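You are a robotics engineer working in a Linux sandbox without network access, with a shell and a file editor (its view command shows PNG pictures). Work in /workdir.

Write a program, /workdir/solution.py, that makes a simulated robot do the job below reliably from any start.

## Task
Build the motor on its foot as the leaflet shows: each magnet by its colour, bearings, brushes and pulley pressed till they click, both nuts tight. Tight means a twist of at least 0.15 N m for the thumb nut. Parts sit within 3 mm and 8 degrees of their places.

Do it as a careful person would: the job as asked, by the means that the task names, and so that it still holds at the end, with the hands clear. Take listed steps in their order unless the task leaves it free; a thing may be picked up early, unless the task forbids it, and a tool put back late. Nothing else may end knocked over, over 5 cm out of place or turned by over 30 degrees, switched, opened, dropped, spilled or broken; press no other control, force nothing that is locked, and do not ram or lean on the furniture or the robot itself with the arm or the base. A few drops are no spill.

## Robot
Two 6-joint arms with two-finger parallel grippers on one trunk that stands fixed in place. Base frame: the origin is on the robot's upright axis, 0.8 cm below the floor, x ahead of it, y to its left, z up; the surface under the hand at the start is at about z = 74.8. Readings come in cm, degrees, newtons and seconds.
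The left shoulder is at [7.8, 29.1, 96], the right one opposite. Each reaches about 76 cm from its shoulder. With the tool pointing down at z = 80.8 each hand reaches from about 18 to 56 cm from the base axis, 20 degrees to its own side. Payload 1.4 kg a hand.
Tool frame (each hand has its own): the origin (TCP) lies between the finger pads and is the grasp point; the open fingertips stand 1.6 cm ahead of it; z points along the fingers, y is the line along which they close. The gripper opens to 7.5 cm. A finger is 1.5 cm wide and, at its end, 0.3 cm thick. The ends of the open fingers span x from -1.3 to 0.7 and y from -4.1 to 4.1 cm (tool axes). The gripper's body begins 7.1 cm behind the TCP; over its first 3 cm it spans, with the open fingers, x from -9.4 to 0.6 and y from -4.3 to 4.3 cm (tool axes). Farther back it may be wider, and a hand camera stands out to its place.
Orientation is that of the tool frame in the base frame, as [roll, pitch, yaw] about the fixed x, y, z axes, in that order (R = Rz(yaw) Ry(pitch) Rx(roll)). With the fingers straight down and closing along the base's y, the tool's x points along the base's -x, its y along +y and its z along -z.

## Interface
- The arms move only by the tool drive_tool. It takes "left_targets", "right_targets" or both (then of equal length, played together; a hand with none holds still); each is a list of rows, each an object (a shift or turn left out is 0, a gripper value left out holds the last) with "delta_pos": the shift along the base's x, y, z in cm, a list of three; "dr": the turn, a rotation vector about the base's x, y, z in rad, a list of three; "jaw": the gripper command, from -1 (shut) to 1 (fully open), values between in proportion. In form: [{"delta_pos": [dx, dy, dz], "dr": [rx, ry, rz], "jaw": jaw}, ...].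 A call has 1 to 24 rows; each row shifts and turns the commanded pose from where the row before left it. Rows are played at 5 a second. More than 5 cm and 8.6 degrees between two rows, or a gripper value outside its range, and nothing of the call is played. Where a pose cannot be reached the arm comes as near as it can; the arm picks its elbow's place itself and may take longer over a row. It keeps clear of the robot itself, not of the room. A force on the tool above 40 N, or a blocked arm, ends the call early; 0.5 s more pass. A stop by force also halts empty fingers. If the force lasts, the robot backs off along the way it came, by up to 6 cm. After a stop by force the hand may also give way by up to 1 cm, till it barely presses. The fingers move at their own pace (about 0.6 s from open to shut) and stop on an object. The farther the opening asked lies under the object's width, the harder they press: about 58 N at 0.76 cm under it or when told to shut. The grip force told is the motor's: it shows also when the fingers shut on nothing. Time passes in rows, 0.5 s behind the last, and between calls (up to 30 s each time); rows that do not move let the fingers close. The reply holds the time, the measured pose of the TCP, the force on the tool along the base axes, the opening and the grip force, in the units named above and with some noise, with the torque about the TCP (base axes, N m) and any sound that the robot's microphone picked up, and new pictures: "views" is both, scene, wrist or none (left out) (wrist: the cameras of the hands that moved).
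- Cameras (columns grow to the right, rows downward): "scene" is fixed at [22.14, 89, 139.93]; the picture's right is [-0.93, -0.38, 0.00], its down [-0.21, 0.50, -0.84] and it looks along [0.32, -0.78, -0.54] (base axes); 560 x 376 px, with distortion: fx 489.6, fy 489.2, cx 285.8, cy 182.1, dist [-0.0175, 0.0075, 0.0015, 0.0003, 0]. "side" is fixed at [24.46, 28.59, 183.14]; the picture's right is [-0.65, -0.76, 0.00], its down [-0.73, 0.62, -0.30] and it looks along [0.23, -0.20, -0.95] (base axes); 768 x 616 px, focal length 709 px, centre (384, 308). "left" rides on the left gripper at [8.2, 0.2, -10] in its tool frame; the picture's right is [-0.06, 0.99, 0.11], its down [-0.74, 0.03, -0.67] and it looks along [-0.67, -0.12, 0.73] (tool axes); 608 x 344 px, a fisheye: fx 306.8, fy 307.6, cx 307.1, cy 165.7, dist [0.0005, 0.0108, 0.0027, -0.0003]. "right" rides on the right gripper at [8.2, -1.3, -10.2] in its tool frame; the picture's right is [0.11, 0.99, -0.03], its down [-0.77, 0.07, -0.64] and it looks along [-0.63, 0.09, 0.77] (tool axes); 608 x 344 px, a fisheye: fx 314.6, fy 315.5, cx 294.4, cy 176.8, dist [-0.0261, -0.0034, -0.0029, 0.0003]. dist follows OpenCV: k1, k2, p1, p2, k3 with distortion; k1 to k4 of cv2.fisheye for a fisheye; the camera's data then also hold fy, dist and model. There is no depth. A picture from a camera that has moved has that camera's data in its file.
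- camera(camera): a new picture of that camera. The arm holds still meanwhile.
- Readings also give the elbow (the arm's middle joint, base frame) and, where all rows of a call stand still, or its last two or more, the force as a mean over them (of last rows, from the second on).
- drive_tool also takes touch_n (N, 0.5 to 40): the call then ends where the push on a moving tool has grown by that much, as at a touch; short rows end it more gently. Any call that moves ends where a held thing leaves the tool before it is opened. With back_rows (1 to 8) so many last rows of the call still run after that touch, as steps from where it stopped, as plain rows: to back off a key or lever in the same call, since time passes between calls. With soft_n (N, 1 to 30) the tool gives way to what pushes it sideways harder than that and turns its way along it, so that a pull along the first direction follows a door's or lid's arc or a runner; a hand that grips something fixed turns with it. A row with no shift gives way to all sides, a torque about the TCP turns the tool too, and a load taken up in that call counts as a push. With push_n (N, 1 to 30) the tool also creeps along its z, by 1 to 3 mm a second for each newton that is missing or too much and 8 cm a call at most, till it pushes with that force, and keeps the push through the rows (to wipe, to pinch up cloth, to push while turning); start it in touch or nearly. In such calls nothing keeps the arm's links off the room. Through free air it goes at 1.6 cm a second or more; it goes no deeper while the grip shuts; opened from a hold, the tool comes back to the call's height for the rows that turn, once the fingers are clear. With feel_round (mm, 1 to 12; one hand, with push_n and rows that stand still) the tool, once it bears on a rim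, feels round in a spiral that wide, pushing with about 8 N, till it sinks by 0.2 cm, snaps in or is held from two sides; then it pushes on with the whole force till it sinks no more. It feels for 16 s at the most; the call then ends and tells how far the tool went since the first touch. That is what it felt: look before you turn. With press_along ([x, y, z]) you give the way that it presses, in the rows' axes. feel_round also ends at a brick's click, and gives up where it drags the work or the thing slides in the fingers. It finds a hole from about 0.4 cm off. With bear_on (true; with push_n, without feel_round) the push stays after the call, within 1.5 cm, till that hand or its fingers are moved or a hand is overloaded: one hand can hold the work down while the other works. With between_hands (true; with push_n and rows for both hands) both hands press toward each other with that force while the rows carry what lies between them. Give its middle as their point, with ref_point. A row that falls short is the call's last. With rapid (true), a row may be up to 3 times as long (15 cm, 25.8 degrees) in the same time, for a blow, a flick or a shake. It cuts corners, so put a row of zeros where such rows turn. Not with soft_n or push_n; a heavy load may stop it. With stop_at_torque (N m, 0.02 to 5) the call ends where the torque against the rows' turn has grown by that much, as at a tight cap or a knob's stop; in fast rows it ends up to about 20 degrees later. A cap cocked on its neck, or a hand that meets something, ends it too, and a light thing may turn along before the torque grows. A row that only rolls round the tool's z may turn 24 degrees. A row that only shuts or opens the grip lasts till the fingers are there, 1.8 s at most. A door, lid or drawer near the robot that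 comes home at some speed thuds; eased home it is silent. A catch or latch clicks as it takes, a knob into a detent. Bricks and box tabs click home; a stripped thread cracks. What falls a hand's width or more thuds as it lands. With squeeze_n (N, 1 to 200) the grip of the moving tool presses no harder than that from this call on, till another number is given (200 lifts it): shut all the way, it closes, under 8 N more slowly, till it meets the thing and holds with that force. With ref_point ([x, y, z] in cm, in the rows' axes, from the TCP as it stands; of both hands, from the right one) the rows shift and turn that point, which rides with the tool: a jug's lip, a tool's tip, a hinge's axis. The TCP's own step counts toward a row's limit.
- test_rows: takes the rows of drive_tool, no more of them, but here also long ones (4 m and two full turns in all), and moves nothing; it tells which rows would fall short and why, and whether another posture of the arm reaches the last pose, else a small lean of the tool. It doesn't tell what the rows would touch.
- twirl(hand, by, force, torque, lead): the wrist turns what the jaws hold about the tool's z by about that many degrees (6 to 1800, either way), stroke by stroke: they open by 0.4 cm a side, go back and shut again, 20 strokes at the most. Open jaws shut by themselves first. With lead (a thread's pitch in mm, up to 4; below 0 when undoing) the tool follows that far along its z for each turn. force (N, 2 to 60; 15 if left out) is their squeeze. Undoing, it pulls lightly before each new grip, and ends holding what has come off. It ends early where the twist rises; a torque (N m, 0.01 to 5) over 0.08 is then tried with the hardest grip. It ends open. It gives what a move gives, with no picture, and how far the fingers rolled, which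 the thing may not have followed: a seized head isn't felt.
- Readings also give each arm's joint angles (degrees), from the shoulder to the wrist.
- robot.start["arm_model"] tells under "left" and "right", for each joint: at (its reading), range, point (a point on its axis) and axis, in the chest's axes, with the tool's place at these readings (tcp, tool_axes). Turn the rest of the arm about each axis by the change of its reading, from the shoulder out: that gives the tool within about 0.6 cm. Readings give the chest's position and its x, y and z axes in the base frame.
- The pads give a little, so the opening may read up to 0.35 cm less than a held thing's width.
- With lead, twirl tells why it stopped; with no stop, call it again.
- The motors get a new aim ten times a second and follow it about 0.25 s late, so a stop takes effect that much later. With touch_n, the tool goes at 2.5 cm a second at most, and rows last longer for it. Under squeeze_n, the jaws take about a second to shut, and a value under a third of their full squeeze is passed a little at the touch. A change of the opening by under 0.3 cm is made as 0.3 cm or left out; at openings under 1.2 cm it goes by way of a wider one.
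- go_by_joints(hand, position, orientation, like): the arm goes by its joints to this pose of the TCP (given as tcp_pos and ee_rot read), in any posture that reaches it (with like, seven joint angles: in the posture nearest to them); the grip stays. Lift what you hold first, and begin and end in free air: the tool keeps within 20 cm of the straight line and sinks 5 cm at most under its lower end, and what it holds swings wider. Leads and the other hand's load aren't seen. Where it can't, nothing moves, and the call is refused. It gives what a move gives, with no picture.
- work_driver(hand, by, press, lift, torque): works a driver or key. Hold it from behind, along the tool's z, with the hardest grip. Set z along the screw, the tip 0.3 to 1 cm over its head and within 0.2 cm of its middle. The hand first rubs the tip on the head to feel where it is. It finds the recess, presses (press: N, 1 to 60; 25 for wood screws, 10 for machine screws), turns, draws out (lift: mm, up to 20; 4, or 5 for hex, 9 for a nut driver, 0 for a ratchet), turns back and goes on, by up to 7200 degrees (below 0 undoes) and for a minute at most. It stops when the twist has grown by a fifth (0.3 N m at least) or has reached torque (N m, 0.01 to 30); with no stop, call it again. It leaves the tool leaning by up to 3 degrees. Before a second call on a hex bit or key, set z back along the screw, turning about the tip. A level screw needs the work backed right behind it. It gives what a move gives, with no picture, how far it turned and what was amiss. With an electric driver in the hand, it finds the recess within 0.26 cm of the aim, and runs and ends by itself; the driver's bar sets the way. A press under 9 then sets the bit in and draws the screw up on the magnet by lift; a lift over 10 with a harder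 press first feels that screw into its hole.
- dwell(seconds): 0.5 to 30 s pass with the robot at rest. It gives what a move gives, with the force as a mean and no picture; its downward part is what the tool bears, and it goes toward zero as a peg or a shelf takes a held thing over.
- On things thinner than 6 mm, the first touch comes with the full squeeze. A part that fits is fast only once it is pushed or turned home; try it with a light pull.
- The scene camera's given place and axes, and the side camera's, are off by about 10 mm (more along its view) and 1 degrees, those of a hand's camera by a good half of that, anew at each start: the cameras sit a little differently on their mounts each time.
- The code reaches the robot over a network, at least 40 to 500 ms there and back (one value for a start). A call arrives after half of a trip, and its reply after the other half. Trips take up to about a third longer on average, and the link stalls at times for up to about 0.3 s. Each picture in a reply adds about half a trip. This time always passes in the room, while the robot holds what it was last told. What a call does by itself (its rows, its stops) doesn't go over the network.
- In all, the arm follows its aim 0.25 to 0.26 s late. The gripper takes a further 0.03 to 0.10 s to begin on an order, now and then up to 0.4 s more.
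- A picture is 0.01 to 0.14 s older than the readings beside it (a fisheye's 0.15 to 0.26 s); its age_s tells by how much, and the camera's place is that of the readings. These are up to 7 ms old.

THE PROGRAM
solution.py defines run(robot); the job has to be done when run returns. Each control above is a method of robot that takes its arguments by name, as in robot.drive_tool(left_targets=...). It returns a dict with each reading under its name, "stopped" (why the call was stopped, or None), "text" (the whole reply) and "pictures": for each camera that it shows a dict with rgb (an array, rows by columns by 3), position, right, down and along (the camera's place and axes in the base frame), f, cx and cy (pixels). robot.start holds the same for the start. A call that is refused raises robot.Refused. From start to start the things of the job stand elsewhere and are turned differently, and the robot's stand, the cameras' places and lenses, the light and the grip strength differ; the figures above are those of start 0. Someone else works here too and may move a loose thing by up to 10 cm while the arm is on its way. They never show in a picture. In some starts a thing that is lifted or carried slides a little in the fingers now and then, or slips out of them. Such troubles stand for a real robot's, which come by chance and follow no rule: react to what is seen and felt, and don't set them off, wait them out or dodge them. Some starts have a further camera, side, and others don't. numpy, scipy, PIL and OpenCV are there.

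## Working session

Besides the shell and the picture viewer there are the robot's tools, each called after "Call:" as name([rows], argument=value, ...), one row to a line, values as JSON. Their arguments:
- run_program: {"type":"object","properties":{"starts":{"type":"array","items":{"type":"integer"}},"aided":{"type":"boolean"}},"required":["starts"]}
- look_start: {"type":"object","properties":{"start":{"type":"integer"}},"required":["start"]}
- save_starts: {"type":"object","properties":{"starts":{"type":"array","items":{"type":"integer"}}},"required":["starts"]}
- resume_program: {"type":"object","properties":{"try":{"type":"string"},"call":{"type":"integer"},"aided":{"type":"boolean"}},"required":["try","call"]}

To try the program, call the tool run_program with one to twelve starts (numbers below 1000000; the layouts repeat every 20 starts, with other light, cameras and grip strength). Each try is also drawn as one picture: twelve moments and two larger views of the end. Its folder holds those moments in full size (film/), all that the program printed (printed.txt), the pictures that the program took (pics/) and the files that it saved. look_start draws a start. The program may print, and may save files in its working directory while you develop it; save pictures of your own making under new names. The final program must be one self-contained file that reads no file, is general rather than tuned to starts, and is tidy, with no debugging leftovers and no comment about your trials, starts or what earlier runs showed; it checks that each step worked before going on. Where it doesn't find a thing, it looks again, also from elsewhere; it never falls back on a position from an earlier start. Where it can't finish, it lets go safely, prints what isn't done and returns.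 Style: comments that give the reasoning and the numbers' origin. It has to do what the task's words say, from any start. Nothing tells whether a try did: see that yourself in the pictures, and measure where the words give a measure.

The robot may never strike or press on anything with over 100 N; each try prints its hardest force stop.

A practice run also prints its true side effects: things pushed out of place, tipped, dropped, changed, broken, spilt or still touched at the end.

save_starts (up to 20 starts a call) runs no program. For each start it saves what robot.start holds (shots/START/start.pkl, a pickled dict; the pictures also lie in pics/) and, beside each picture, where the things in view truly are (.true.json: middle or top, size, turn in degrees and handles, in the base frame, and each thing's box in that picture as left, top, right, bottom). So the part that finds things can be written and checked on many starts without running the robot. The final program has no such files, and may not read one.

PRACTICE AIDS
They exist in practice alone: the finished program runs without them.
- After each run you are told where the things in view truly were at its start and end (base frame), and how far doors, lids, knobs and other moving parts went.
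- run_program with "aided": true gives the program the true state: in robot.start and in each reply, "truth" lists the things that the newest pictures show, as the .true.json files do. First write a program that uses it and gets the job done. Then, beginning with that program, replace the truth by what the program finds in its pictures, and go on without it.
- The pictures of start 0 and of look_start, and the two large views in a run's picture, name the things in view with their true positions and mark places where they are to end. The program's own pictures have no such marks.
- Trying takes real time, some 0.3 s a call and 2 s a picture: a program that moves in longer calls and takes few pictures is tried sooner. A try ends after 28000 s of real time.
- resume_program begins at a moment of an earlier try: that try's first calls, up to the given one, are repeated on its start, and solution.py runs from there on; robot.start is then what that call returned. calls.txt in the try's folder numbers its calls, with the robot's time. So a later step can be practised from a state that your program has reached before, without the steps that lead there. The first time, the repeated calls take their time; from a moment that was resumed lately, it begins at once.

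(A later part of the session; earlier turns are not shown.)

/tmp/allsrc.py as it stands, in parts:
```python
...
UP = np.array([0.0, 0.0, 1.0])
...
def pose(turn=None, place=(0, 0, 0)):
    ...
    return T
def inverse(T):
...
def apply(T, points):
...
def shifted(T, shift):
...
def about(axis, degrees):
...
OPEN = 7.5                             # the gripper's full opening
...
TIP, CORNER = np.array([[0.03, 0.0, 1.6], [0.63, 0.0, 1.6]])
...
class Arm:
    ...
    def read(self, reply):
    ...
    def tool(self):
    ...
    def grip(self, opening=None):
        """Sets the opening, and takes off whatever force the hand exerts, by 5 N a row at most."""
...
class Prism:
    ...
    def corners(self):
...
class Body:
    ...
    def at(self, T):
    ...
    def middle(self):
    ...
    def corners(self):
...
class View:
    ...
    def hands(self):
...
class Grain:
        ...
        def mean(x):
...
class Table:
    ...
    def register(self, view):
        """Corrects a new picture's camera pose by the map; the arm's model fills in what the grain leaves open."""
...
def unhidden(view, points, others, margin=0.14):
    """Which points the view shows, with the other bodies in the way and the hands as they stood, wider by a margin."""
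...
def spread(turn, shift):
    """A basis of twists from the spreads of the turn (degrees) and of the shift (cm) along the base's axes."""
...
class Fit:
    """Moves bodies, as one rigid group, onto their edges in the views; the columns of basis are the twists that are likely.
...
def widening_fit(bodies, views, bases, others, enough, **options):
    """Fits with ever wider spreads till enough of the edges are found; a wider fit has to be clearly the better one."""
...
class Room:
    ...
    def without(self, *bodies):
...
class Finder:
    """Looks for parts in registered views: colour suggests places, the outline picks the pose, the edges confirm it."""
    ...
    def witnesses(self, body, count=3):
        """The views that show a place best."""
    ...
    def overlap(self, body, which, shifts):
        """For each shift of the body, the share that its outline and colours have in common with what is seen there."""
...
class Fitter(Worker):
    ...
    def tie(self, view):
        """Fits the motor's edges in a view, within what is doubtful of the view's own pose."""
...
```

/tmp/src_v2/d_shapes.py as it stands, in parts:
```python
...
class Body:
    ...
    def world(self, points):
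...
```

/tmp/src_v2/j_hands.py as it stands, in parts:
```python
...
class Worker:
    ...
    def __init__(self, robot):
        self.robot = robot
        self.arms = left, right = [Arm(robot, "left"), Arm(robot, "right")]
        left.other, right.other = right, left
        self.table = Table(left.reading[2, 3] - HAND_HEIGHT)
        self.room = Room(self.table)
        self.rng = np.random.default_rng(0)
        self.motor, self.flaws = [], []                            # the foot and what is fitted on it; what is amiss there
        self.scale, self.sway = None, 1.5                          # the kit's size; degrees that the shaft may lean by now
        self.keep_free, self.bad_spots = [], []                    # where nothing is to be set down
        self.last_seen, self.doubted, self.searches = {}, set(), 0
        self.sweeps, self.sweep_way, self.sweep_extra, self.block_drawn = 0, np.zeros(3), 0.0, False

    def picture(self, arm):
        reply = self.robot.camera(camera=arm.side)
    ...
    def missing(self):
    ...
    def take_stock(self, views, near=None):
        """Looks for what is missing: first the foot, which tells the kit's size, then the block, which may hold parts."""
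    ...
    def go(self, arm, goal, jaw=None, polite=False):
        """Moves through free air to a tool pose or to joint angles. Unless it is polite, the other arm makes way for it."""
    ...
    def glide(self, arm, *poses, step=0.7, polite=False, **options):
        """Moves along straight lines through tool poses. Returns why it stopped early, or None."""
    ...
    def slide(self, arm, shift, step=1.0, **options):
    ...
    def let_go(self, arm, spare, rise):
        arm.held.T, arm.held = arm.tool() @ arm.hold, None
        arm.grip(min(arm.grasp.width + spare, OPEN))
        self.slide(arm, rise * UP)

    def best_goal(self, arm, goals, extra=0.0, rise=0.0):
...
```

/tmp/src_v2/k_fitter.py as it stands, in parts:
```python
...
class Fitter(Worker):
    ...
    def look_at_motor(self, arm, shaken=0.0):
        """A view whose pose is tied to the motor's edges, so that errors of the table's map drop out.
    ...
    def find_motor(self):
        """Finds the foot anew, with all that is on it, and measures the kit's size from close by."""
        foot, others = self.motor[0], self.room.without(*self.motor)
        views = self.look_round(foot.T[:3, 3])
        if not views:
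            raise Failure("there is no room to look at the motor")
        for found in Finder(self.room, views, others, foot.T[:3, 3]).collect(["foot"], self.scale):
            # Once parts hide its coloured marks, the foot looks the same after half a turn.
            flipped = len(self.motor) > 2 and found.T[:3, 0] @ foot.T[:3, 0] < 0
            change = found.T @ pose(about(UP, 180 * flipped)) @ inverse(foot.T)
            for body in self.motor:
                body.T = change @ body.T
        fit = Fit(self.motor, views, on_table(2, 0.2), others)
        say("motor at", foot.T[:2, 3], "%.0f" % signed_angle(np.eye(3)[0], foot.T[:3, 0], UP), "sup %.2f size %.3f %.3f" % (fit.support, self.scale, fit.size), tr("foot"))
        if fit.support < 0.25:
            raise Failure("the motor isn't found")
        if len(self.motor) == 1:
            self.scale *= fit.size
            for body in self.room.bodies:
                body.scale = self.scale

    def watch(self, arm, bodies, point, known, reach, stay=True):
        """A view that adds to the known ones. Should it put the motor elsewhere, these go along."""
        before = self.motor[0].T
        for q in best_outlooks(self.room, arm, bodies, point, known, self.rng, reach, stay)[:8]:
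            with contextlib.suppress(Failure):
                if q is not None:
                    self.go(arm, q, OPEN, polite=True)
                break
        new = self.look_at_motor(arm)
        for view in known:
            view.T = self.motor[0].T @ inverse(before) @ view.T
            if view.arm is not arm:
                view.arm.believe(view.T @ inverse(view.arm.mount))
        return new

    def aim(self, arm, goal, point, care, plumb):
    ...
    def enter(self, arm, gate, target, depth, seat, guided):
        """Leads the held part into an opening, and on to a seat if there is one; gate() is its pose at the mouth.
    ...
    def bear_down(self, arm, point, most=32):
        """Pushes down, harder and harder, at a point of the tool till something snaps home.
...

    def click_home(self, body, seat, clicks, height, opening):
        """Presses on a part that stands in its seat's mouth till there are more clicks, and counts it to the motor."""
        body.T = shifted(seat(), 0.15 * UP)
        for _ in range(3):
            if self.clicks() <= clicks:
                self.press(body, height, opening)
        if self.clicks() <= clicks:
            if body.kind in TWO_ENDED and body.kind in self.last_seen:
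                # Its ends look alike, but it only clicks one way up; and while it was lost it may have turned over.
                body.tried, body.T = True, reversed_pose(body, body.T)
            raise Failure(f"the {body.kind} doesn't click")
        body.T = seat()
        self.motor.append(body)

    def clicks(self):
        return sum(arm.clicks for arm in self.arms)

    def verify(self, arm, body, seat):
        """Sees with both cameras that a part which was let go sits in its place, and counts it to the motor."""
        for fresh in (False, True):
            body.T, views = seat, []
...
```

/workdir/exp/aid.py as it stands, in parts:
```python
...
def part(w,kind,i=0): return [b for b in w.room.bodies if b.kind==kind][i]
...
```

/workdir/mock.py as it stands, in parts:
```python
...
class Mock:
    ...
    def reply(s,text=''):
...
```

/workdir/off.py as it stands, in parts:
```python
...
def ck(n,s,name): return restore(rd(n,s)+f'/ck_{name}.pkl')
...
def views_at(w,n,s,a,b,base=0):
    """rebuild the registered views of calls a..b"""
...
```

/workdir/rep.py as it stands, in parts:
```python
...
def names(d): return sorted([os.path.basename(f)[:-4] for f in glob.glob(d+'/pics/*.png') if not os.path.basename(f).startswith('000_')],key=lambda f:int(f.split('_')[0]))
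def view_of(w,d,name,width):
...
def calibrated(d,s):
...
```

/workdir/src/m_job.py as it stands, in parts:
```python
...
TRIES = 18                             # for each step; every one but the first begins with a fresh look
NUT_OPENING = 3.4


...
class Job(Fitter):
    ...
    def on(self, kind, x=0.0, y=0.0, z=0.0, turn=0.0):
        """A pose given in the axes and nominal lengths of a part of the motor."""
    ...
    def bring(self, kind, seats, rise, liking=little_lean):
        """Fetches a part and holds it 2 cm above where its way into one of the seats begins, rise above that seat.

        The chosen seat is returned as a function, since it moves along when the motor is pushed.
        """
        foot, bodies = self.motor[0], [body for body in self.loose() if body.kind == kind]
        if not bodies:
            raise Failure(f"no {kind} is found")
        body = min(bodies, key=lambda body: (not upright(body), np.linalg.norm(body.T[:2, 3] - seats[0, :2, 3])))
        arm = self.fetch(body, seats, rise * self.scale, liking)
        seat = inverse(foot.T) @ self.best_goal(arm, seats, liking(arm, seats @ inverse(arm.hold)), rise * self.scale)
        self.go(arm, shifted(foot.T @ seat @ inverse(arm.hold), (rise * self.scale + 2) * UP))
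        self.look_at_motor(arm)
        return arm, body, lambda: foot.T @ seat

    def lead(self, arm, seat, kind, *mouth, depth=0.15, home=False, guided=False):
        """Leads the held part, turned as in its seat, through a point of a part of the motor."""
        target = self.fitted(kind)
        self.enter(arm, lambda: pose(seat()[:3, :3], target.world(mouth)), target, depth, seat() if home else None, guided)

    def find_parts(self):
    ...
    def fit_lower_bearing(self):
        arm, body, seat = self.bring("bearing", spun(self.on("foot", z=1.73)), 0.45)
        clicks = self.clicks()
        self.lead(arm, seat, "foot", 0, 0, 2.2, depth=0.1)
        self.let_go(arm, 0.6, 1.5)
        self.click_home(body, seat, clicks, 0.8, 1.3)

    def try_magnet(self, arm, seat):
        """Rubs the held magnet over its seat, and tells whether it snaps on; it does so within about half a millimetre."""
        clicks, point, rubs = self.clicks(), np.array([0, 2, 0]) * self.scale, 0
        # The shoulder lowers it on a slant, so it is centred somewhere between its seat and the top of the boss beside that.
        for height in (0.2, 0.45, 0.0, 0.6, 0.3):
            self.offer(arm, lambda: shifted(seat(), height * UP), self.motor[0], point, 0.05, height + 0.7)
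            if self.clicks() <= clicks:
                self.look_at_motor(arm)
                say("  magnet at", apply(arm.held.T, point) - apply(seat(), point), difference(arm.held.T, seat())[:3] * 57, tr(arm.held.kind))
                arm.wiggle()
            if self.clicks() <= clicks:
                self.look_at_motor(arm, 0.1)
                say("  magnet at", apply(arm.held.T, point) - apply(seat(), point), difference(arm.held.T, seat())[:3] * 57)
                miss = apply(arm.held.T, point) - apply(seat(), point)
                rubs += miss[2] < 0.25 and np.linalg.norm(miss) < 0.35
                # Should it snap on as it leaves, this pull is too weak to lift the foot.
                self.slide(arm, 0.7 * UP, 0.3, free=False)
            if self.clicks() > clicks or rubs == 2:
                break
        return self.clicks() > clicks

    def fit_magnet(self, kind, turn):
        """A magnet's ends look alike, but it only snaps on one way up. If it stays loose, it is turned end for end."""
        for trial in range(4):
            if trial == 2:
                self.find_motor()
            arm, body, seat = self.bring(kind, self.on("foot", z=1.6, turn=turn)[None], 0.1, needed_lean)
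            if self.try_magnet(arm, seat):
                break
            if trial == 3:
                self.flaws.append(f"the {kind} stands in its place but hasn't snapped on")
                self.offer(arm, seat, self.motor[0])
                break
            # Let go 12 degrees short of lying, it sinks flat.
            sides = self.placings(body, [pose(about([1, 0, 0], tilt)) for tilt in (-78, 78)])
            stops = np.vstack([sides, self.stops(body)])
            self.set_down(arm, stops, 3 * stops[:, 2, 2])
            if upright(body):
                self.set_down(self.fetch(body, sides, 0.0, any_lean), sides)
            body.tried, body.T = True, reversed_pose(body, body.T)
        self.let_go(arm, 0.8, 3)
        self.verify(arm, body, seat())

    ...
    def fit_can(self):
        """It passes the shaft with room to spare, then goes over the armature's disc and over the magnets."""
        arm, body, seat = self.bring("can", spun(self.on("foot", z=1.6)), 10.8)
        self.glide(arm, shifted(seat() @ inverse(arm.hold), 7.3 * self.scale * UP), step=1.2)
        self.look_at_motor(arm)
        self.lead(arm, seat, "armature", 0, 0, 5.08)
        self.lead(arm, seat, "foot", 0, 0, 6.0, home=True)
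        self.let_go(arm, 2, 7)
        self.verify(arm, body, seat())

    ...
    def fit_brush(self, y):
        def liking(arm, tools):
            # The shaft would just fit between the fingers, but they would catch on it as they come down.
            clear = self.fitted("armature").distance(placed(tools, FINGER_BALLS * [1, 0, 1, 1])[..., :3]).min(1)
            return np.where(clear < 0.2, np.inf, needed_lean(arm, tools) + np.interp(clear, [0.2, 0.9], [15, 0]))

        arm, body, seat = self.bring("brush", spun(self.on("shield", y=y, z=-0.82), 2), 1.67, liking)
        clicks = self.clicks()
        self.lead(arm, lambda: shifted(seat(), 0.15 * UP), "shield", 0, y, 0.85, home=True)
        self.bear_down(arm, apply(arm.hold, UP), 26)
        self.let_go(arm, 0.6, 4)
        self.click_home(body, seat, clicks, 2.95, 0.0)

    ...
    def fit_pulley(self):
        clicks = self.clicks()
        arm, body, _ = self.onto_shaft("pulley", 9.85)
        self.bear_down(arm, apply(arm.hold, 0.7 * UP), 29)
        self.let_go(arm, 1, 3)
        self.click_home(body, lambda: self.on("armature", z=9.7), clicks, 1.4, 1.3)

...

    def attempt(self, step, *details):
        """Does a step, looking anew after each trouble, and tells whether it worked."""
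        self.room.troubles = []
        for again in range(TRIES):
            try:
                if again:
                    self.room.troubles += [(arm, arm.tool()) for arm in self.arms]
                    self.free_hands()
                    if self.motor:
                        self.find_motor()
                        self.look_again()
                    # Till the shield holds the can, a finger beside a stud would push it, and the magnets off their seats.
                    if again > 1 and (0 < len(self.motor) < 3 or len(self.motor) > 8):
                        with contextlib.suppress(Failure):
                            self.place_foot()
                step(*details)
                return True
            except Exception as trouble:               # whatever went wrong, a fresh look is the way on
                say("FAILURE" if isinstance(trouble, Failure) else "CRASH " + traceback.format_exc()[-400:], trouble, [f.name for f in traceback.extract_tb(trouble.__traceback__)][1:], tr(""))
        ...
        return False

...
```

View /tmp/m.png

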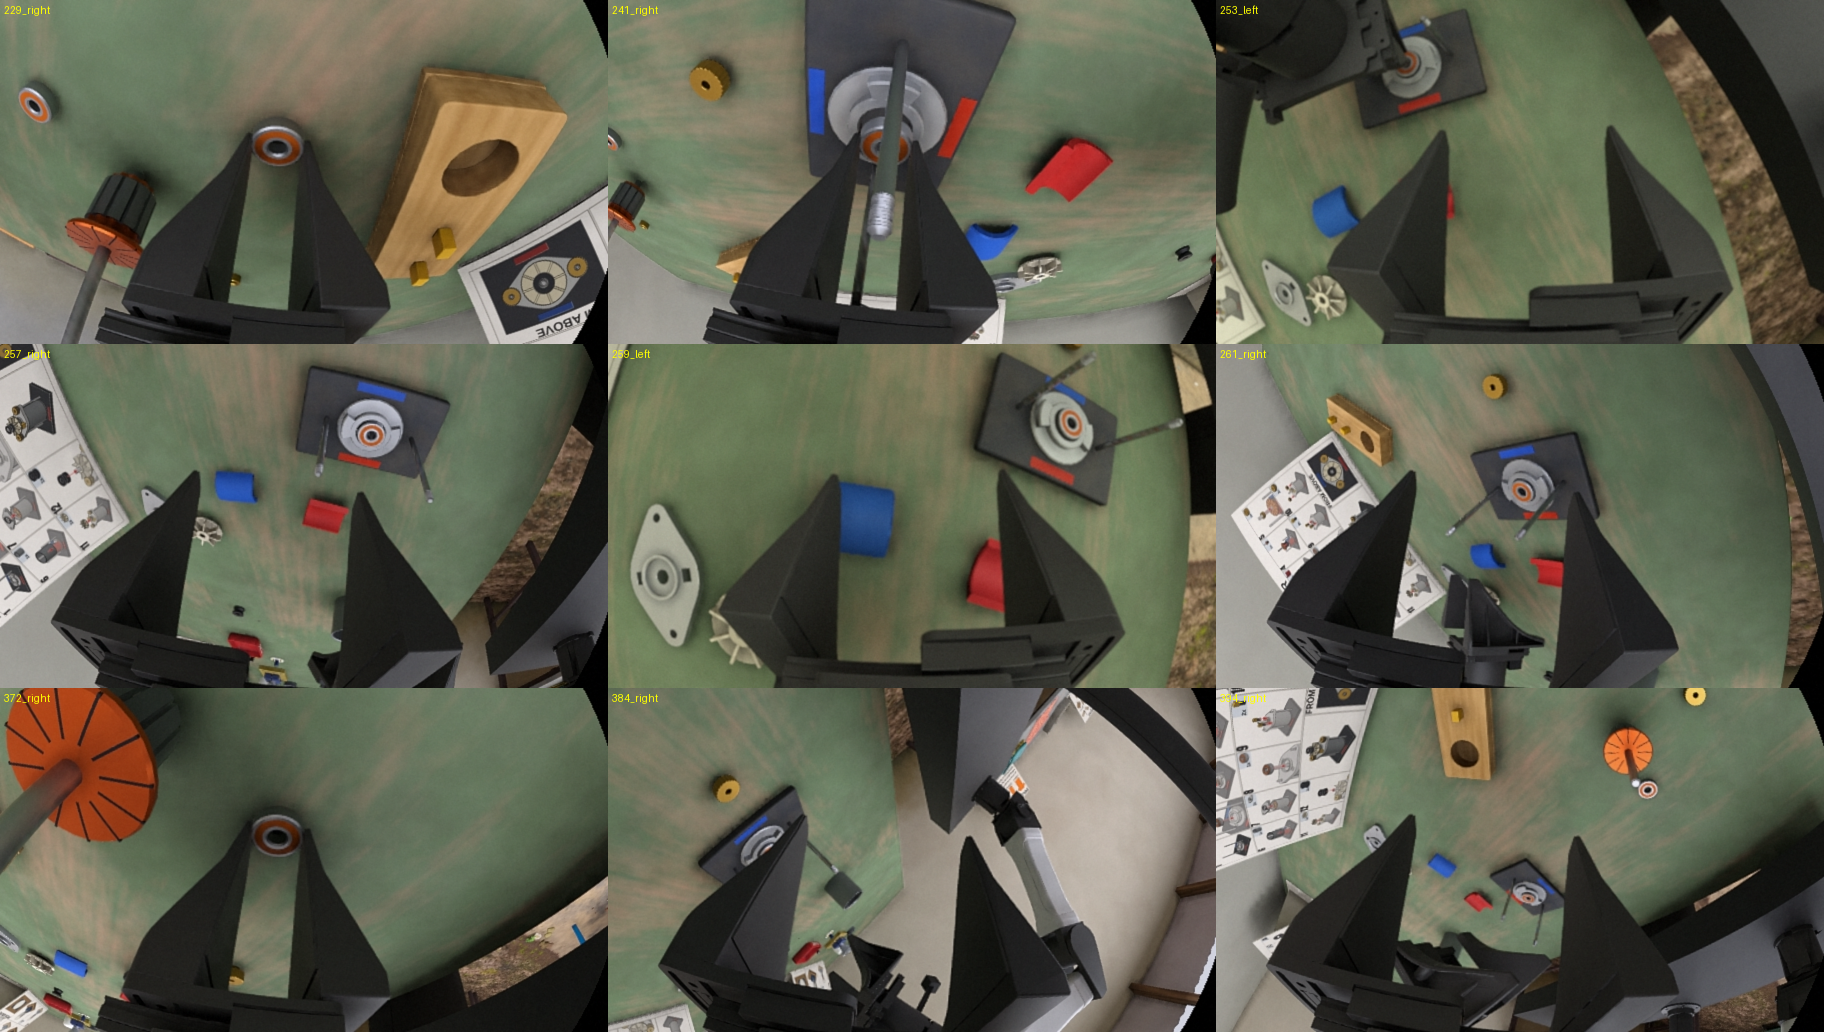

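```bash
cd /workdir && sed -n '/    def witnesses/,$p' src/i_find.py | grep -v "say(\|# dbg$\|snap("
```

```text
    def witnesses(self, body, count=3):
        """The views that show a place best."""
        points = body.corners()[::3] * 0.7 + 0.3 * body.middle()
        merits = [unhidden(view, points, self.known).mean() / ((view.T[:3, 3] - body.middle()) ** 2).sum() for view in self.views]
        return [k for k in np.argsort(merits)[:-count - 1:-1] if merits[k] > 0.25 * max(merits)]

    def overlap(self, body, which, shifts):
        """For each shift of the body, the share that its outline and colours have in common with what is seen there."""
        common, joint, size = np.zeros(len(shifts)), np.full(len(shifts), 5.0), 26
        for k in which:
            view, maps, eye = self.views[k], self.maps[k], self.views[k].T[:3, 3]
            axes = np.linalg.svd((body.middle() - eye)[None])[2][1:]
            steps = np.linspace(-1, 1, size) * (np.abs((body.corners() - body.middle()) @ axes.T).max() * 1.25 + 0.25)
            points = body.middle() + np.stack(np.meshgrid(steps, steps), -1).reshape(-1, 2) @ axes
            rays = unit(points - eye)
            depths = body.entries(eye, rays)
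            inside = np.isfinite(depths.min(0))
            points[inside] = eye + rays[inside] * depths.min(0)[inside, None]
            outside = cv2.distanceTransform((~inside).reshape(size, size).astype(np.uint8), cv2.DIST_L2, 3).ravel()
            seen = unhidden(view, points, self.known)
            channels = np.array([CHANNEL[prism.colour] for prism in body.shape.prisms])[depths.argmin(0)[inside & seen]]
            fringe = (outside > 0) & (outside < 3.2)
            own, round_about = (self.pixels(view, points[chosen & seen] + shifts[:, None]) for chosen in (inside, fringe))
            present = np.unique(channels)[:, None, None]
            within, beyond = (maps[(present, *pixels)].max(0, initial=0) for pixels in (own, round_about))
            common += (0.8 * maps[(channels, *own)] + 0.2 * within).sum(1) / 255
            joint += len(channels) + (0.7 * beyond + 0.3 * maps[-1][round_about]).sum(1) / 255
        return common / joint

    def guesses(self, kind, scale, place):
        """For each face that the part may lie on, its likeliest pose near a place, with the overlap and the views."""
        reach = 0.35 * SHAPES[kind].radius + 0.5
        shifts = np.array(list(itertools.product(*[np.linspace(-reach, reach, 11)] * 2, [0])))
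        for face, turns in faces(kind):
            trials, which = [], None
            for turn in turns:
                body = Body(kind, pose(about(UP, turn) @ face), scale)
                body.T = shifted(grounded(body, place[2]), (place - body.middle()) * [1, 1, 0])
                which = which or self.witnesses(body)
                shares = self.overlap(body, which, shifts)
                trials.append((shares.max(), body.at(shifted(body.T, shifts[shares.argmax()])), which))
            _, body, _ = max(trials, key=lambda trial: trial[0])
            # The patch may have been one end of the part, so the best guess can move on.
            shares = self.overlap(body, which, 0.7 * shifts)
            yield shares.max(), body.at(shifted(body.T, 0.7 * shifts[shares.argmax()])), which

    def marks(self, foot):
        """Only its red and blue marks tell the foot's sides apart: this is below 0 if the views show them the other way round."""
        points, votes = foot.world([[x, y, 1.25] for y in (-3.54, 3.54) for x in (-1.3, 0, 1.3)]), 0.0
        for view, maps in zip(self.views, self.maps):
            red, blue = (maps[CHANNEL[colour]][self.pixels(view, points)].astype(float) for colour in ("red", "blue"))
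            votes += (red - blue) * unhidden(view, points, self.known) @ np.repeat([1, -1], 3)
        return votes

    def confirm(self, body, which, sizing=False, anyhow=False):
        """Fits a guess to the edges, and rates it by both outline and edges."""
        views = [self.views[k] for k in which]
        shift = 0.12 + 0.05 * body.shape.radius
        basis = spread(5, shift) if anyhow else on_table(0 if is_round(body) and upright(body) else 7, shift)
        for _ in range(3 * sizing):
            body.scale *= Fit([body], views, basis, self.known, zoom=0.04).size
        fit = Fit([body], views, basis, self.known, rounds=4, zoom=0.015)
        if body.kind == "foot" and self.marks(body) < 0:
            body.T = body.T @ pose(about(UP, 180))
        share = self.overlap(body, which, np.zeros((1, 3)))[0]
        # A true part shows a third of its edges or more. Its plain underside has few to miss, so that has to fit better.
        return math.sqrt(share * fit.support) * min(3 * fit.support, 1) * (0.8 if body.T[2, 2] < -0.7 else 1)

    def perched(self, kind, scale):
        """Looks for a dropped part that hangs or leans on something in any pose. Returns a list of one body or none."""
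        points = self.near + np.stack(np.meshgrid(*[np.arange(-10, 10, 0.5)] * 2, np.arange(0.5, 14, 0.5)), -1)
        share = np.mean([maps[CHANNEL[KIT[kind][0]]][self.pixels(view, points)] for view, maps in zip(self.views, self.maps)], 0)
        radius, rng, found = SHAPES[kind].radius, np.random.default_rng(0), []
        merit = gaussian_filter(share ** 2 * (np.min([body.distance(points, 0.3) for body in self.known], 0) > 0.2), 0.7 * radius)
        shifts = np.array(list(itertools.product(np.linspace(-1, 1, 5), repeat=3))) * (0.25 * radius + 0.3)

        def turned(guess, turn, reach):
            """A guess turned at random by some radians and then shifted to fit, with its overlap."""
            trial = guess.at(pose(rot(rng.normal(0, turn, 3)), guess.middle()) @ shifted(guess.T, -guess.middle()))
            shares = self.overlap(trial, which, reach * shifts)
            return shares.max(), trial.at(shifted(trial.T, reach * shifts[shares.argmax()]))

        for count in (250, 100, 100):
            body = Body(kind, np.eye(4), scale)
            body.T = shifted(body.T, points.reshape(-1, 3)[merit.argmax()] - body.middle())
            merit[np.linalg.norm(points - body.middle(), axis=-1) < radius] = 0
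            which = self.witnesses(body, 4)
            # Turns are first drawn anyhow, and then ever closer round each of the best ones.
            for best in sorted((turned(body, 2.0, 1.0) for _ in range(count)), key=lambda pair: -pair[0])[:count // 25]:
                for turn in np.linspace(0.3, 0.08, 16):
                    best = max(best, turned(best[1], turn, 2.5 * turn), key=lambda pair: pair[0])
                if best[0] > 0.2:
                    found.append((self.confirm(best[1], which, anyhow=True), best[1]))
        found.sort(key=lambda pair: -pair[0])
        return [body for merit, body in found if merit > 0.3 and self.fits_in(body) and self.borne(body)][:1]

    def borne(self, body):
        """Whether the body touches anything and isn't sunk into the table, as well as 6 mm of error can tell."""
        rims = body.edges(body.middle() - 30 * UP)[0]
        return abs(min(rims[:, 2].min() - self.table.z, *(other.distance(rims).min() for other in self.known))) < 0.6

    def fits_in(self, body):
        """Whether the body keeps out of the known ones. A brush fills its slot, so more is allowed for the block."""
        inner = 0.8 * body.corners() + 0.2 * body.middle()
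        return all(other.distance(inner).min() > (-0.45 if other.kind == "block" else -0.15)
                   and np.linalg.norm(other.middle() - body.middle()) > 1.2 for other in self.known)

    def search(self, kind, scale, count):
        """Likely parts of a kind, as pairs of rating and body. Without a scale, their size is measured too."""
        # In some light a part's colour is off; once most parts are known, whatever else isn't table is worth a try too.
        more = 4 * self.effort * (len(self.known) > 12 and self.near is None)
        places, found = self.places(kind, CHANNEL[KIT[kind][0]], count + 4 + more), []
        for place in self.places(kind, -1, more) + [self.near] * (self.near is not None):
            if all(np.linalg.norm(place - other) > 1 for other in places):
                places.append(place)
        for block in (body for body in self.known if body.kind == "block" and body.T[2, 2] > 0 and kind == "brush"):
            hollows = block.world([[POCKET, 0, 0.6], *([x, 0, 0.8] for x in SLOTS)])
            places = [*hollows, *(place for place in places if np.linalg.norm((hollows - place)[:, :2], axis=1).min() > 1.5)]
        for place in places:
            guesses = list(self.guesses(kind, scale or 1.0, place))
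            least = max(0.7 * max(share for share, _, _ in guesses), 0.2)
            rated = [(self.confirm(body, which, not scale), body) for share, body, which in guesses if share > least]
            found += sorted((pair for pair in rated if self.fits_in(pair[1])), key=lambda pair: pair[0])[-1:]
            if sum(merit > 0.55 for merit, _ in found) >= count:
                break
        return found

    def collect(self, wanted, scale, ratings=(SURE, LIKELY)):
        """Finds what it can of a list of kinds. Where two kinds claim one place, the better match has it."""
        wanted, found = list(wanted), []
        for least in ratings:
            rated = [pair for kind in dict.fromkeys(wanted) for pair in self.search(kind, scale, wanted.count(kind))]
            for merit, body in sorted(rated, key=lambda pair: -pair[0]):
                if merit > least and body.kind in wanted and self.fits_in(body):
                    wanted.remove(body.kind)
                    found.append(body)
                    self.explain(body)
        return found
```

```bash
cd /workdir; sed -n '/^class Finder/,/    def share/p' src/i_find.py | grep -v "say(\|# dbg$"; grep -n "^SURE\|^CHANNEL\|LIKELY =" src/*.py; grep -n "clock" exp/dev.py | head -3; ls runs/039_start100 | tr '\n' ' '; echo; for d in runs/039_* runs/037_* runs/036_*; do echo "$d $(grep -c FAILURE $d/printed.txt) $(ls $d | grep -c '^ck_') $(ls $d/pics 2>/dev/null | wc -l)"; done | tr '\n' ';'; echo; grep -h FAILURE runs/036_start61/printed.txt | cut -c1-130 | head -5; cat exp/full.py | head -30
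```

```text
class Finder:
    """Looks for parts in registered views: colour suggests places, the outline picks the pose, the edges confirm it."""
    CELL = 4                           # map cells to a cell of the search

    def __init__(self, room, views, known, near=None, effort=1):
        self.table, self.views, self.known, self.near, self.effort = room.table, views, [], near, effort
        self.cells = self.table.points(np.stack(np.meshgrid(*(np.arange(0, n, self.CELL) for n in MAP_SIZE)), -1) + 1.5)
        # What is dropped may come to lie on the foot's plate or on the block.
        for body in (body for body in known if body.kind in ("foot", "block")):
            self.cells[body.covers(self.cells), 2] += body.shape.prisms[1].high * body.scale
        self.free = {view: self.unblocked(view) for view in views}
        self.maps = [self.materials(view) for view in views]
        self.votes = {height: [self.voters(view, height) for view in views] for height in (0.6, 1.8, 5.0)}
        # Parts lie in gaps of the bare table that are less than 16 cm wide.
        bare = np.pad((self.table.weight[::self.CELL, ::self.CELL] > 0).astype(np.uint8), 20)
        bare = cv2.morphologyEx(bare, cv2.MORPH_OPEN, disc(2))
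        self.on_table = cv2.morphologyEx(bare, cv2.MORPH_CLOSE, disc(16))[20:-20, 20:-20] > 0
        if near is not None:
            self.on_table &= np.linalg.norm(self.cells - near, axis=-1) < 16
        for body in known:
            self.explain(body)

    def unblocked(self, view):
        """1 where a view shows neither its own hand nor the other arm."""
        free, other, (tool, width) = view.free, view.arm.other, view.other_hand
        balls = arm_balls(other, other.kin.solve(tool)[0], width, loaded=False)
        for offset, uv, radius in zip(balls[:, :3] - view.T[:3, 3], view.project(balls[:, :3]), balls[:, 3]):
            if unit(offset) @ view.T[:3, 2] > 0.2:
                pixels = (1.25 * radius + 0.3) * view.lens.focal[0] / np.linalg.norm(offset)
                cv2.circle(free, tuple(map(int, uv)), int(pixels), 0, -1)
        return free

    def materials(self, view):
        """For each pixel, in 255ths, how like each material it is, and last how unlike the table."""
        logs = np.log(blur(view.rgb.astype(np.float32), 0.6) + 8)
        tint = tints(logs) - self.table.tint[view.arm.side]
        bare = (np.abs(tint[..., 0]) < 0.06) * (np.abs(tint[..., 1]) < 0.2) * self.free[view]
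        light, share = haze(bare * logs[..., 1]), haze(bare)       # the bare table round about tells how bright the light is
        bright = logs[..., 1] - (light + 0.01 * light.sum() / (share.sum() + 1e-6)) / (share + 0.01)
        colour = np.dstack([bright, tint @ np.linalg.inv([[-0.4, 1], [0.6, 0.3]])]).astype(np.float32)
        # The table's grain is redder than its ground, and shadows make it darker.
        thing = 1 - likeness((np.dstack([bright, tint]) - [-0.06, 0, 0.06]) / [0.13, 0.028, 0.075])
        layers = [likeness((colour - np.float32(mean)) / np.float32(width)) * thing for mean, width in COLOURS.values()]
        for metal in ("steel", "brass", "copper"):
            layers[CHANNEL[metal]] = np.maximum(layers[CHANNEL[metal]], np.clip(5 * bright - 1.1, 0, 0.5))       # it may glare
        return (255 * np.array([*layers, thing]) * self.free[view]).astype(np.uint8)

    def pixels(self, view, points):
        uv = view.project(points).round().astype(np.int32)
        return np.clip(uv[..., 1], 0, view.lens.shape[0] - 1), np.clip(uv[..., 0], 0, view.lens.shape[1] - 1)

    def voters(self, view, height):
        pixels = self.pixels(view, self.cells + height * UP)
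        far = np.linalg.norm(self.cells - view.T[:3, 3], axis=-1) / 45     # from 45 cm on, the smallest part is under 10 pixels
        return pixels, self.free[view][pixels] / (1 + far ** 6).astype(np.float32)

    def explain(self, body):
        """Takes a body's own pixels out of the search."""
        self.known.append(body)
        # The foot's colours count all over it, but for those of its two marks: a magnet may have fallen onto it.
        marks = [prism for prism in body.shape.prisms if body.kind == "foot" and prism.colour in ("red", "blue")]
        groups = [[prism for prism in body.shape.prisms if prism not in marks], *([mark] for mark in marks)]
        for (view, maps), prisms in itertools.product(zip(self.views, self.maps), groups):
            mask, own = np.zeros(view.lens.shape, np.uint8), [CHANNEL[prism.colour] for prism in prisms]
            if unit(body.middle() - view.T[:3, 3]) @ view.T[:3, 2] > 0.3:
                for prism in prisms:
                    corners = view.project(body.world(prism.corners())).round().astype(np.int32)
                    cv2.fillConvexPoly(mask, cv2.convexHull(corners), 1)
                rows, columns = cv2.dilate(mask, disc(2)).nonzero()
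                maps[:, rows, columns] = maps[:, rows, columns] * (1 - maps[own][:, rows, columns].max(0) / 255)
                maps[-1, rows, columns] = 0

    def share(self, channel, height):
src/i_find.py:13:CHANNEL = {name: k for k, name in enumerate(COLOURS)}
src/i_find.py:19:SURE, LIKELY = 0.47, 0.36              # ratings of a match, from 0 to 1; by chance things reach some 0.3
16:            x=[l for l in o["text"].split("\n") if not l.startswith(("left_","right_","clock","chest","left joints","right joints"))]
21:    with open("say.txt","a") as f: print("#%d t%.0f"%(len(ROBOT.log)-1+BASE,ROBOT.last["clock"]),*a,file=f)
calls.txt ck_00.pkl ck_01.pkl ck_02.pkl ck_03.pkl ck_04.pkl ck_05.pkl ck_06.pkl ck_07.pkl film film.png log.pkl pics printed.txt say.txt snap_01_bearing.pkl snap_02_doneredmagnet.pkl snap_03_donebluemagnet.pkl snap_04_armature.pkl snap_05_armature.pkl snap_06_donearmature.pkl snap_07_spacer.pkl snap_08_donespacer.pkl snap_09_can.pkl snap_10_can.pkl snap_11_donecan.pkl solution.py 
runs/039_start100 0 8 628;runs/039_start101 0 4 918;runs/039_start103 0 7 958;runs/039_start105 0 3 542;runs/039_start107 0 8 530;runs/039_start109 0 8 510;runs/039_start110 0 8 480;runs/039_start117 0 8 820;runs/039_start118 0 8 574;runs/037_start44 0 17 850;runs/037_start45 0 17 722;runs/037_start46 0 16 960;runs/037_start48 0 17 842;runs/037_start71 0 17 736;runs/037_start75 0 17 858;runs/037_start76 0 17 672;runs/037_start80 0 17 670;runs/037_start81 0 17 756;runs/036_start60 0 8 556;runs/036_start61 0 17 806;runs/036_start62 0 4 264;runs/036_start63 0 16 906;runs/036_start64 0 4 532;runs/036_start65 0 10 1050;runs/036_start66 0 8 666;runs/036_start68 0 17 946;runs/036_start69 0 9 742;

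def main(r):
    S=int(os.getcwd().split('_start')[1].split('_')[0]);n,k0=RES.get(S,(0,-1)) if r.start['clock']>0 or 'mock' in os.getcwd() else (0,-1)
    w=resume(r,n,'%02d'%k0) if n else Job(r)
    for k,(name,*step) in enumerate(w.steps()):
        if k<=k0 or k>LAST: continue
        say('=====',k,name)
        if not w.attempt(*step): print('GAVE UP',name);break
        checkpoint('%02d'%k,w)
    w.withdraw()
    print('clicks',w.clicks(),w.flaws)
```

```bash
cd /workdir && export OMP_NUM_THREADS=1 && cat > /tmp/r6.py <<'E'
exec(open('/workdir/rep.py').read())
import re
def say(*a): pass
def measure(w,views,body,others):
    out=[]
    f0=Finder(w.room,views,[],body.middle());f0.known=list(others)
    which=f0.witnesses(body,4);vs=[views[k] for k in which]
    if not vs: return None
    b=body.at(shifted(body.T,0.2*UP))
    fit=Fit([b],vs,spread(2,(0.06,0.06,0.3)),others,rounds=4,zoom=0.0)
    return '%d n%3d s%.2f o%.2f dz%+.1f'%(len(vs),fit.count,fit.support,f0.overlap(b,which,np.zeros((1,3)))[0],b.T[2,3]-body.T[2,3])
for a in sys.argv[1:]:
    n,s=map(int,a.split(':'))
    marks={int(m[2]):int(m[1]) for m in re.finditer(r'#(\d+) t\d+ ===== (\d+)',open(rd(n,s)+'/say.txt').read())}
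    for k in (2,3,4,5,6,7,8,9,10,11,12,13,15,16):
        try: w=ck(n,s,'%02d'%k)
        except Exception: continue
        w=w[0] if isinstance(w,tuple) else w
        body=w.motor[-1];res=[]
        for lo,hi in ((marks[k],marks.get(k+1,9999)),(marks.get(k+1,9999),marks.get(k+2,9999))):
            V=[];first=lo==marks[k];near=False
            for v in views_at(w,n,s,lo+1,min(hi,lo+150)):
                own=np.linalg.norm((apply(v.hands()[0][0],TIP)-w.motor[0].T[:3,3])[:2])
                if own<5.5: break
                if np.linalg.norm(v.T[:3,3]-body.middle())<42 and unhidden(v,body.corners(),[]).mean()>0.7: V.append(v)
            for v in V:
                keep=w.motor;w.motor=keep[:-1];rb=w.room.bodies;w.room.bodies=w.room.without(body)
                v.T=inverse(w.tie(v).change)@v.T;w.motor=keep;w.room.bodies=rb
            res.append(V and measure(w,V[:6],body,w.motor[:-1]))
        if any(res): print(body.kind[:7].ljust(7),k,s,'| empty',res[0] or '-'.ljust(25),'| full',res[1] or '-',flush=True)
E
(timeout 200 python3 /tmp/r6.py 36:61 37:44 37:45 37:71 37:76 > /tmp/o1.txt 2>&1 &  timeout 200 python3 /tmp/r6.py 36:68 36:63 37:48 37:75 37:81 > /tmp/o2.txt 2>&1; wait); cat /tmp/o1.txt /tmp/o2.txt | sort -k1,2 | sed 's/  */ /g' | cut -c1-110 | head -120
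```

```text
armatur 5 45 | empty 1 n 54 s0.30 o0.06 dz-0.5 | full -
armatur 5 63 | empty - | full 3 n412 s0.49 o0.41 dz-0.0
armatur 5 68 | empty 3 n261 s0.26 o0.07 dz-0.6 | full -
bearing 2 45 | empty 2 n145 s0.20 o0.43 dz-0.2 | full -
bearing 2 48 | empty 4 n241 s0.26 o0.42 dz-0.3 | full 3 n199 s0.56 o0.59 dz-0.0
bearing 2 61 | empty 3 n373 s0.17 o0.45 dz-0.0 | full 4 n405 s0.32 o0.52 dz-0.0
bearing 2 63 | empty - | full 4 n241 s0.43 o0.52 dz+0.0
bearing 2 68 | empty 1 n 64 s0.29 o0.42 dz-0.1 | full -
bearing 9 44 | empty - | full 4 n102 s0.57 o0.15 dz-0.5
blue ma 4 44 | empty 3 n196 s0.16 o0.06 dz-0.1 | full -
blue ma 4 45 | empty - | full 1 n 35 s0.56 o0.31 dz+0.0
blue ma 4 61 | empty - | full 1 n 24 s0.41 o0.53 dz-0.2
blue ma 4 68 | empty 4 n212 s0.18 o0.10 dz-0.5 | full 3 n201 s0.63 o0.45 dz+0.1
brush 10 44 | empty 4 n 0 s0.00 o0.00 dz-0.8 | full -
brush 10 63 | empty - | full 3 n 52 s0.59 o0.41 dz+0.0
brush 11 61 | empty 4 n 76 s0.26 o0.12 dz+0.1 | full 2 n 75 s0.51 o0.47 dz+0.0
brush 11 68 | empty 3 n146 s0.22 o0.08 dz+0.0 | full -
can 7 63 | empty 3 n244 s0.31 o0.08 dz+0.1 | full -
nut 12 61 | empty 3 n 73 s0.20 o0.37 dz-0.6 | full -
red mag 3 44 | empty - | full 4 n325 s0.54 o0.39 dz+0.1
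red mag 3 45 | empty - | full 2 n 76 s0.61 o0.54 dz+0.2
red mag 3 48 | empty 3 n261 s0.11 o0.09 dz+0.7 | full 1 n 80 s0.66 o0.49 dz+0.1
red mag 3 61 | empty 4 n631 s0.11 o0.03 dz+0.5 | full -
red mag 3 63 | empty 4 n296 s0.12 o0.08 dz+1.2 | full 1 n 48 s0.46 o0.34 dz-0.0
red mag 3 68 | empty - | full 4 n295 s0.52 o0.52 dz+0.1
spacer 6 63 | empty 2 n 61 s0.16 o0.09 dz-0.2 | full 3 n 34 s0.59 o0.30 dz+0.1
```

```bash
cd /workdir && export OMP_NUM_THREADS=1 && cp -r src /tmp/src_v3 && python3 - <<'E'
def sub(f,a,b,n=1):
    s=open(f).read(); assert s.count(a)==n,(f,a,s.count(a)); open(f,'w').write(s.replace(a,b))
j='src/j_hands.py'; k='src/k_fitter.py'; m='src/m_job.py'
sub(j,'''        self.last_seen, self.doubted, self.searches = {}, set(), 0
''','''        self.last_seen, self.doubted, self.searches = {}, set(), 0
        # The arm, the body and the seat of a part on its way, and of one that has dropped in; the clicks counted before that.
        self.under_way, self.dropped_in, self.clicks_before = None, None, 0
''')
sub(j,'''        arm.held.T, arm.held = arm.tool() @ arm.hold, None
        arm.grip(min(arm.grasp.width + spare, OPEN))
        self.slide(arm, rise * UP)
''','''        if arm.held:
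            arm.held.T, arm.held = arm.tool() @ arm.hold, None
            arm.grip(min(arm.grasp.width + spare, OPEN))
            self.slide(arm, rise * UP)
''')
sub(k,'''            for body in self.room.bodies:
                body.scale = self.scale
''','''            for body in self.room.bodies:
                body.scale = self.scale
        if self.under_way and self.under_way[1].kind in self.missing():
            self.look_in_seat(views, *self.under_way)

    def look_in_seat(self, views, arm, body, seat):
        """A part that was lost over its seat may have dropped into it, or into its mouth; its step then goes on from there."""
        body = body.at(shifted(seat(), 0.2 * UP))
        fit = widening_fit([body], views, (spread(2, (0.06, 0.06, 0.3)), spread(6, (0.12, 0.12, 0.4))), self.room.bodies, 0.4)
        say("in seat?", body.kind, "%.2f" % fit.support, fit.count, fit.twist * [57, 57, 57, 1, 1, 1])
        # An empty seat has edges of its own, which give up to 0.3.
        if fit.support > 0.35 and fit.count > 25 and np.linalg.norm(fit.twist[3:5]) < 0.3 and abs(fit.twist[5]) < 0.7:
            self.room.bodies.append(body)
            # A magnet that hasn't snapped on is taken again like any loose part.
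            if not body.kind.endswith("magnet") or self.has_clicked():
                self.dropped_in = arm, body, seat
            self.under_way = None
''')
sub(k,'def click_home(self, body, seat, clicks, height, opening):\n        """Presses on a part that stands in its seat\'s mouth till there are more clicks,','def click_home(self, body, seat, height, opening):\n        """Presses on a part that stands in its seat\'s mouth till it has clicked,')
sub(k,'if self.clicks() <= clicks:','if not self.has_clicked():',2)
sub(k,'''        return sum(arm.clicks for arm in self.arms)
''','''        return sum(arm.clicks for arm in self.arms)

    def has_clicked(self):
        return self.clicks() > self.clicks_before
''')
sub(m,'''        The chosen seat is returned as a function, since it moves along when the motor is pushed.
        """
''','''        The chosen seat is returned as a function, since it moves along when the motor is pushed. Where the part has dropped
        in already, the arm is returned empty-handed, and only the pressing or the check is left to do.
        """
        if self.dropped_in:
            found, self.dropped_in = self.dropped_in, None
            return found
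''')
sub(m,'''        self.go(arm, shifted(foot.T @ seat @ inverse(arm.hold), (rise * self.scale + 2) * UP))
''','''        self.under_way, self.clicks_before = (arm, body, lambda: foot.T @ seat), self.clicks()
        self.go(arm, shifted(foot.T @ seat @ inverse(arm.hold), (rise * self.scale + 2) * UP))
''')
sub(m,'        return arm, body, lambda: foot.T @ seat\n','        return self.under_way\n')
sub(m,'''        self.enter(arm, lambda: pose(seat()[:3, :3], target.world(mouth)), target, depth, seat() if home else None, guided)
''','''        if arm.held:
            self.enter(arm, lambda: pose(seat()[:3, :3], target.world(mouth)), target, depth, seat() if home else None, guided)
''')
sub(m,'        clicks = self.clicks()\n','',4)
sub(m,', clicks, 0.8, 1.3)',', 0.8, 1.3)',2);sub(m,', clicks, 2.95',', 2.95');sub(m,', clicks, 1.4',', 1.4')
sub(m,'clicks, point, rubs = self.clicks(), np.array','point, rubs = np.array')
sub(m,'if self.clicks() <= clicks:','if not self.has_clicked():',2)
sub(m,'self.clicks() > clicks','self.has_clicked()',2)
sub(m,'if self.try_magnet(arm, seat):','if not arm.held or self.try_magnet(arm, seat):')
sub(m,'''        self.glide(arm, shifted(seat() @ inverse(arm.hold), 7.3 * self.scale * UP), step=1.2)
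        self.look_at_motor(arm)
''','''        if arm.held:
            self.glide(arm, shifted(seat() @ inverse(arm.hold), 7.3 * self.scale * UP), step=1.2)
            self.look_at_motor(arm)
''')
sub(m,'        self.bear_down(arm, apply(arm.hold, UP), 26)\n','        if arm.held:\n            self.bear_down(arm, apply(arm.hold, UP), 26)\n')
sub(m,'        self.bear_down(arm, apply(arm.hold, 0.7 * UP), 29)\n','        if arm.held:\n            self.bear_down(arm, apply(arm.hold, 0.7 * UP), 29)\n')
sub(m,'''NUT_OPENING = 3.4
''','''PATIENCE = 2700                        # seconds after which a step isn't begun anew: enough for four searches of the table
NUT_OPENING = 3.4
''')
sub(m,'''        self.room.troubles = []
        for again in range(TRIES):
''','''        self.room.troubles, self.under_way, begun = [], None, self.clock()
        for again in range(TRIES):
            if self.clock() > begun + PATIENCE:
                break
''')
sub(m,'''    def attempt(self, step''','''    def clock(self):
        return max(arm.reply["clock"] for arm in self.arms)

    def attempt(self, step''')
E
grep -n "clicks" src/k_fitter.py src/m_job.py | cut -c1-150; sed -n '/^class Body/,/def local/p' src/d_shapes.py
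cat > /tmp/r7.py <<'E'
exec(open('/workdir/rep.py').read())
d='/workdir/runs/044_start136'
w,V=calibrated(d,136)
_say=say
def say(*a):
    if a[0]=='in seat?': print(*a,end=' ')
w.take_stock(V)
foot=w.motor[0];foot.T=pose(about(UP,-178),[36.3,-0.3,foot.T[2,3]])
b=[b for b in w.room.bodies if b.kind=='bearing'][0];w.room.bodies=[foot]
N=names(d)
starts=[i for i,n in enumerate(N) if n in('206_left','257_right','265_right','378_left','387_left','335_left','344_right')]
seat=lambda:w.on('foot',z=1.73)
def sees(n):
    v=view_of(w,d,n,7.5);p=seat()[:3,3]
    return unhidden(v,p[None]+UP,[]).all() and 22<np.linalg.norm(v.T[:3,3]-p)<42
i=max(starts)+4
while i<700:
    if all(sees(n) for n in N[i:i+4]): starts.append(i);i+=12
    i+=1
for i in starts[:16]:
    vs=[view_of(w,d,n,7.5) for n in N[i:i+4]]
    for v in vs: w.table.register(v)
    w.look_round=lambda p:vs
    w.under_way,w.dropped_in,w.room.bodies=(w.arms[0],b,seat),None,[foot]
    try: w.find_motor()
    except Failure as e: print(e,end=' ')
    print(N[i],bool(w.dropped_in),flush=True)
E
timeout 280 python3 /tmp/r7.py 2>&1 | cut -c1-150
```

```text
src/k_fitter.py:192:        arm.push_point, touch, clicks = point, arm.q, arm.clicks
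src/k_fitter.py:196:                if arm.play([touch] * 3, push=-force * UP) or arm.clicks > clicks:
src/k_fitter.py:204:        """Presses down on a part's top with the fingertips till something clicks."""
src/k_fitter.py:236:                # Its ends look alike, but it only clicks one way up; and while it was lost it may have turned over.
src/k_fitter.py:242:    def clicks(self):
src/k_fitter.py:243:        return sum(arm.clicks for arm in self.arms)
src/k_fitter.py:246:        return self.clicks() > self.clicks_before
src/m_job.py:40:        self.under_way, self.clicks_before = (arm, body, lambda: foot.T @ seat), self.clicks()
src/m_job.py:276:            say(" stroke", *out, "tip", tip, "gap %.2f" % (self.fitted("shield").local(nut.T[:3, 3])[2] - 0.85), seen, self.clicks(),
src/m_job.py:376:        if not steps and not self.flaws and self.clicks() < 7:
class Body:
    """A thing in the room: a shape, its size against the nominal one, and its pose."""

    def __init__(self, kind, T, scale):
        self.kind, self.shape, self.T, self.scale = kind, SHAPES[kind], T, scale
        self.tried = False             # a part whose ends look alike is known end from end once it has been tried in its seat
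        self.cornered = False          # it has fallen to where no clean grasp gets at it

    def at(self, T):
        return Body(self.kind, T, self.scale)

    def local(self, points):
Traceback (most recent call last):
  File "/tmp/r7.py", line 25, in <module>
    try: w.find_motor()
         ~~~~~~~~~~~~^^
  File "/tmp/allsrc.py", line 2603, in find_motor
    say("motor at", foot.T[:2, 3], "%.0f" % signed_angle(np.eye(3)[0], foot.T[:3, 0], UP), "sup %.2f size %.3f %.3f" % (fit.support, self.scale, fit.s
                                                                                                                                                      
  File "<string>", line 16, in tr
AttributeError: 'NoneType' object has no attribute 'truth'
```

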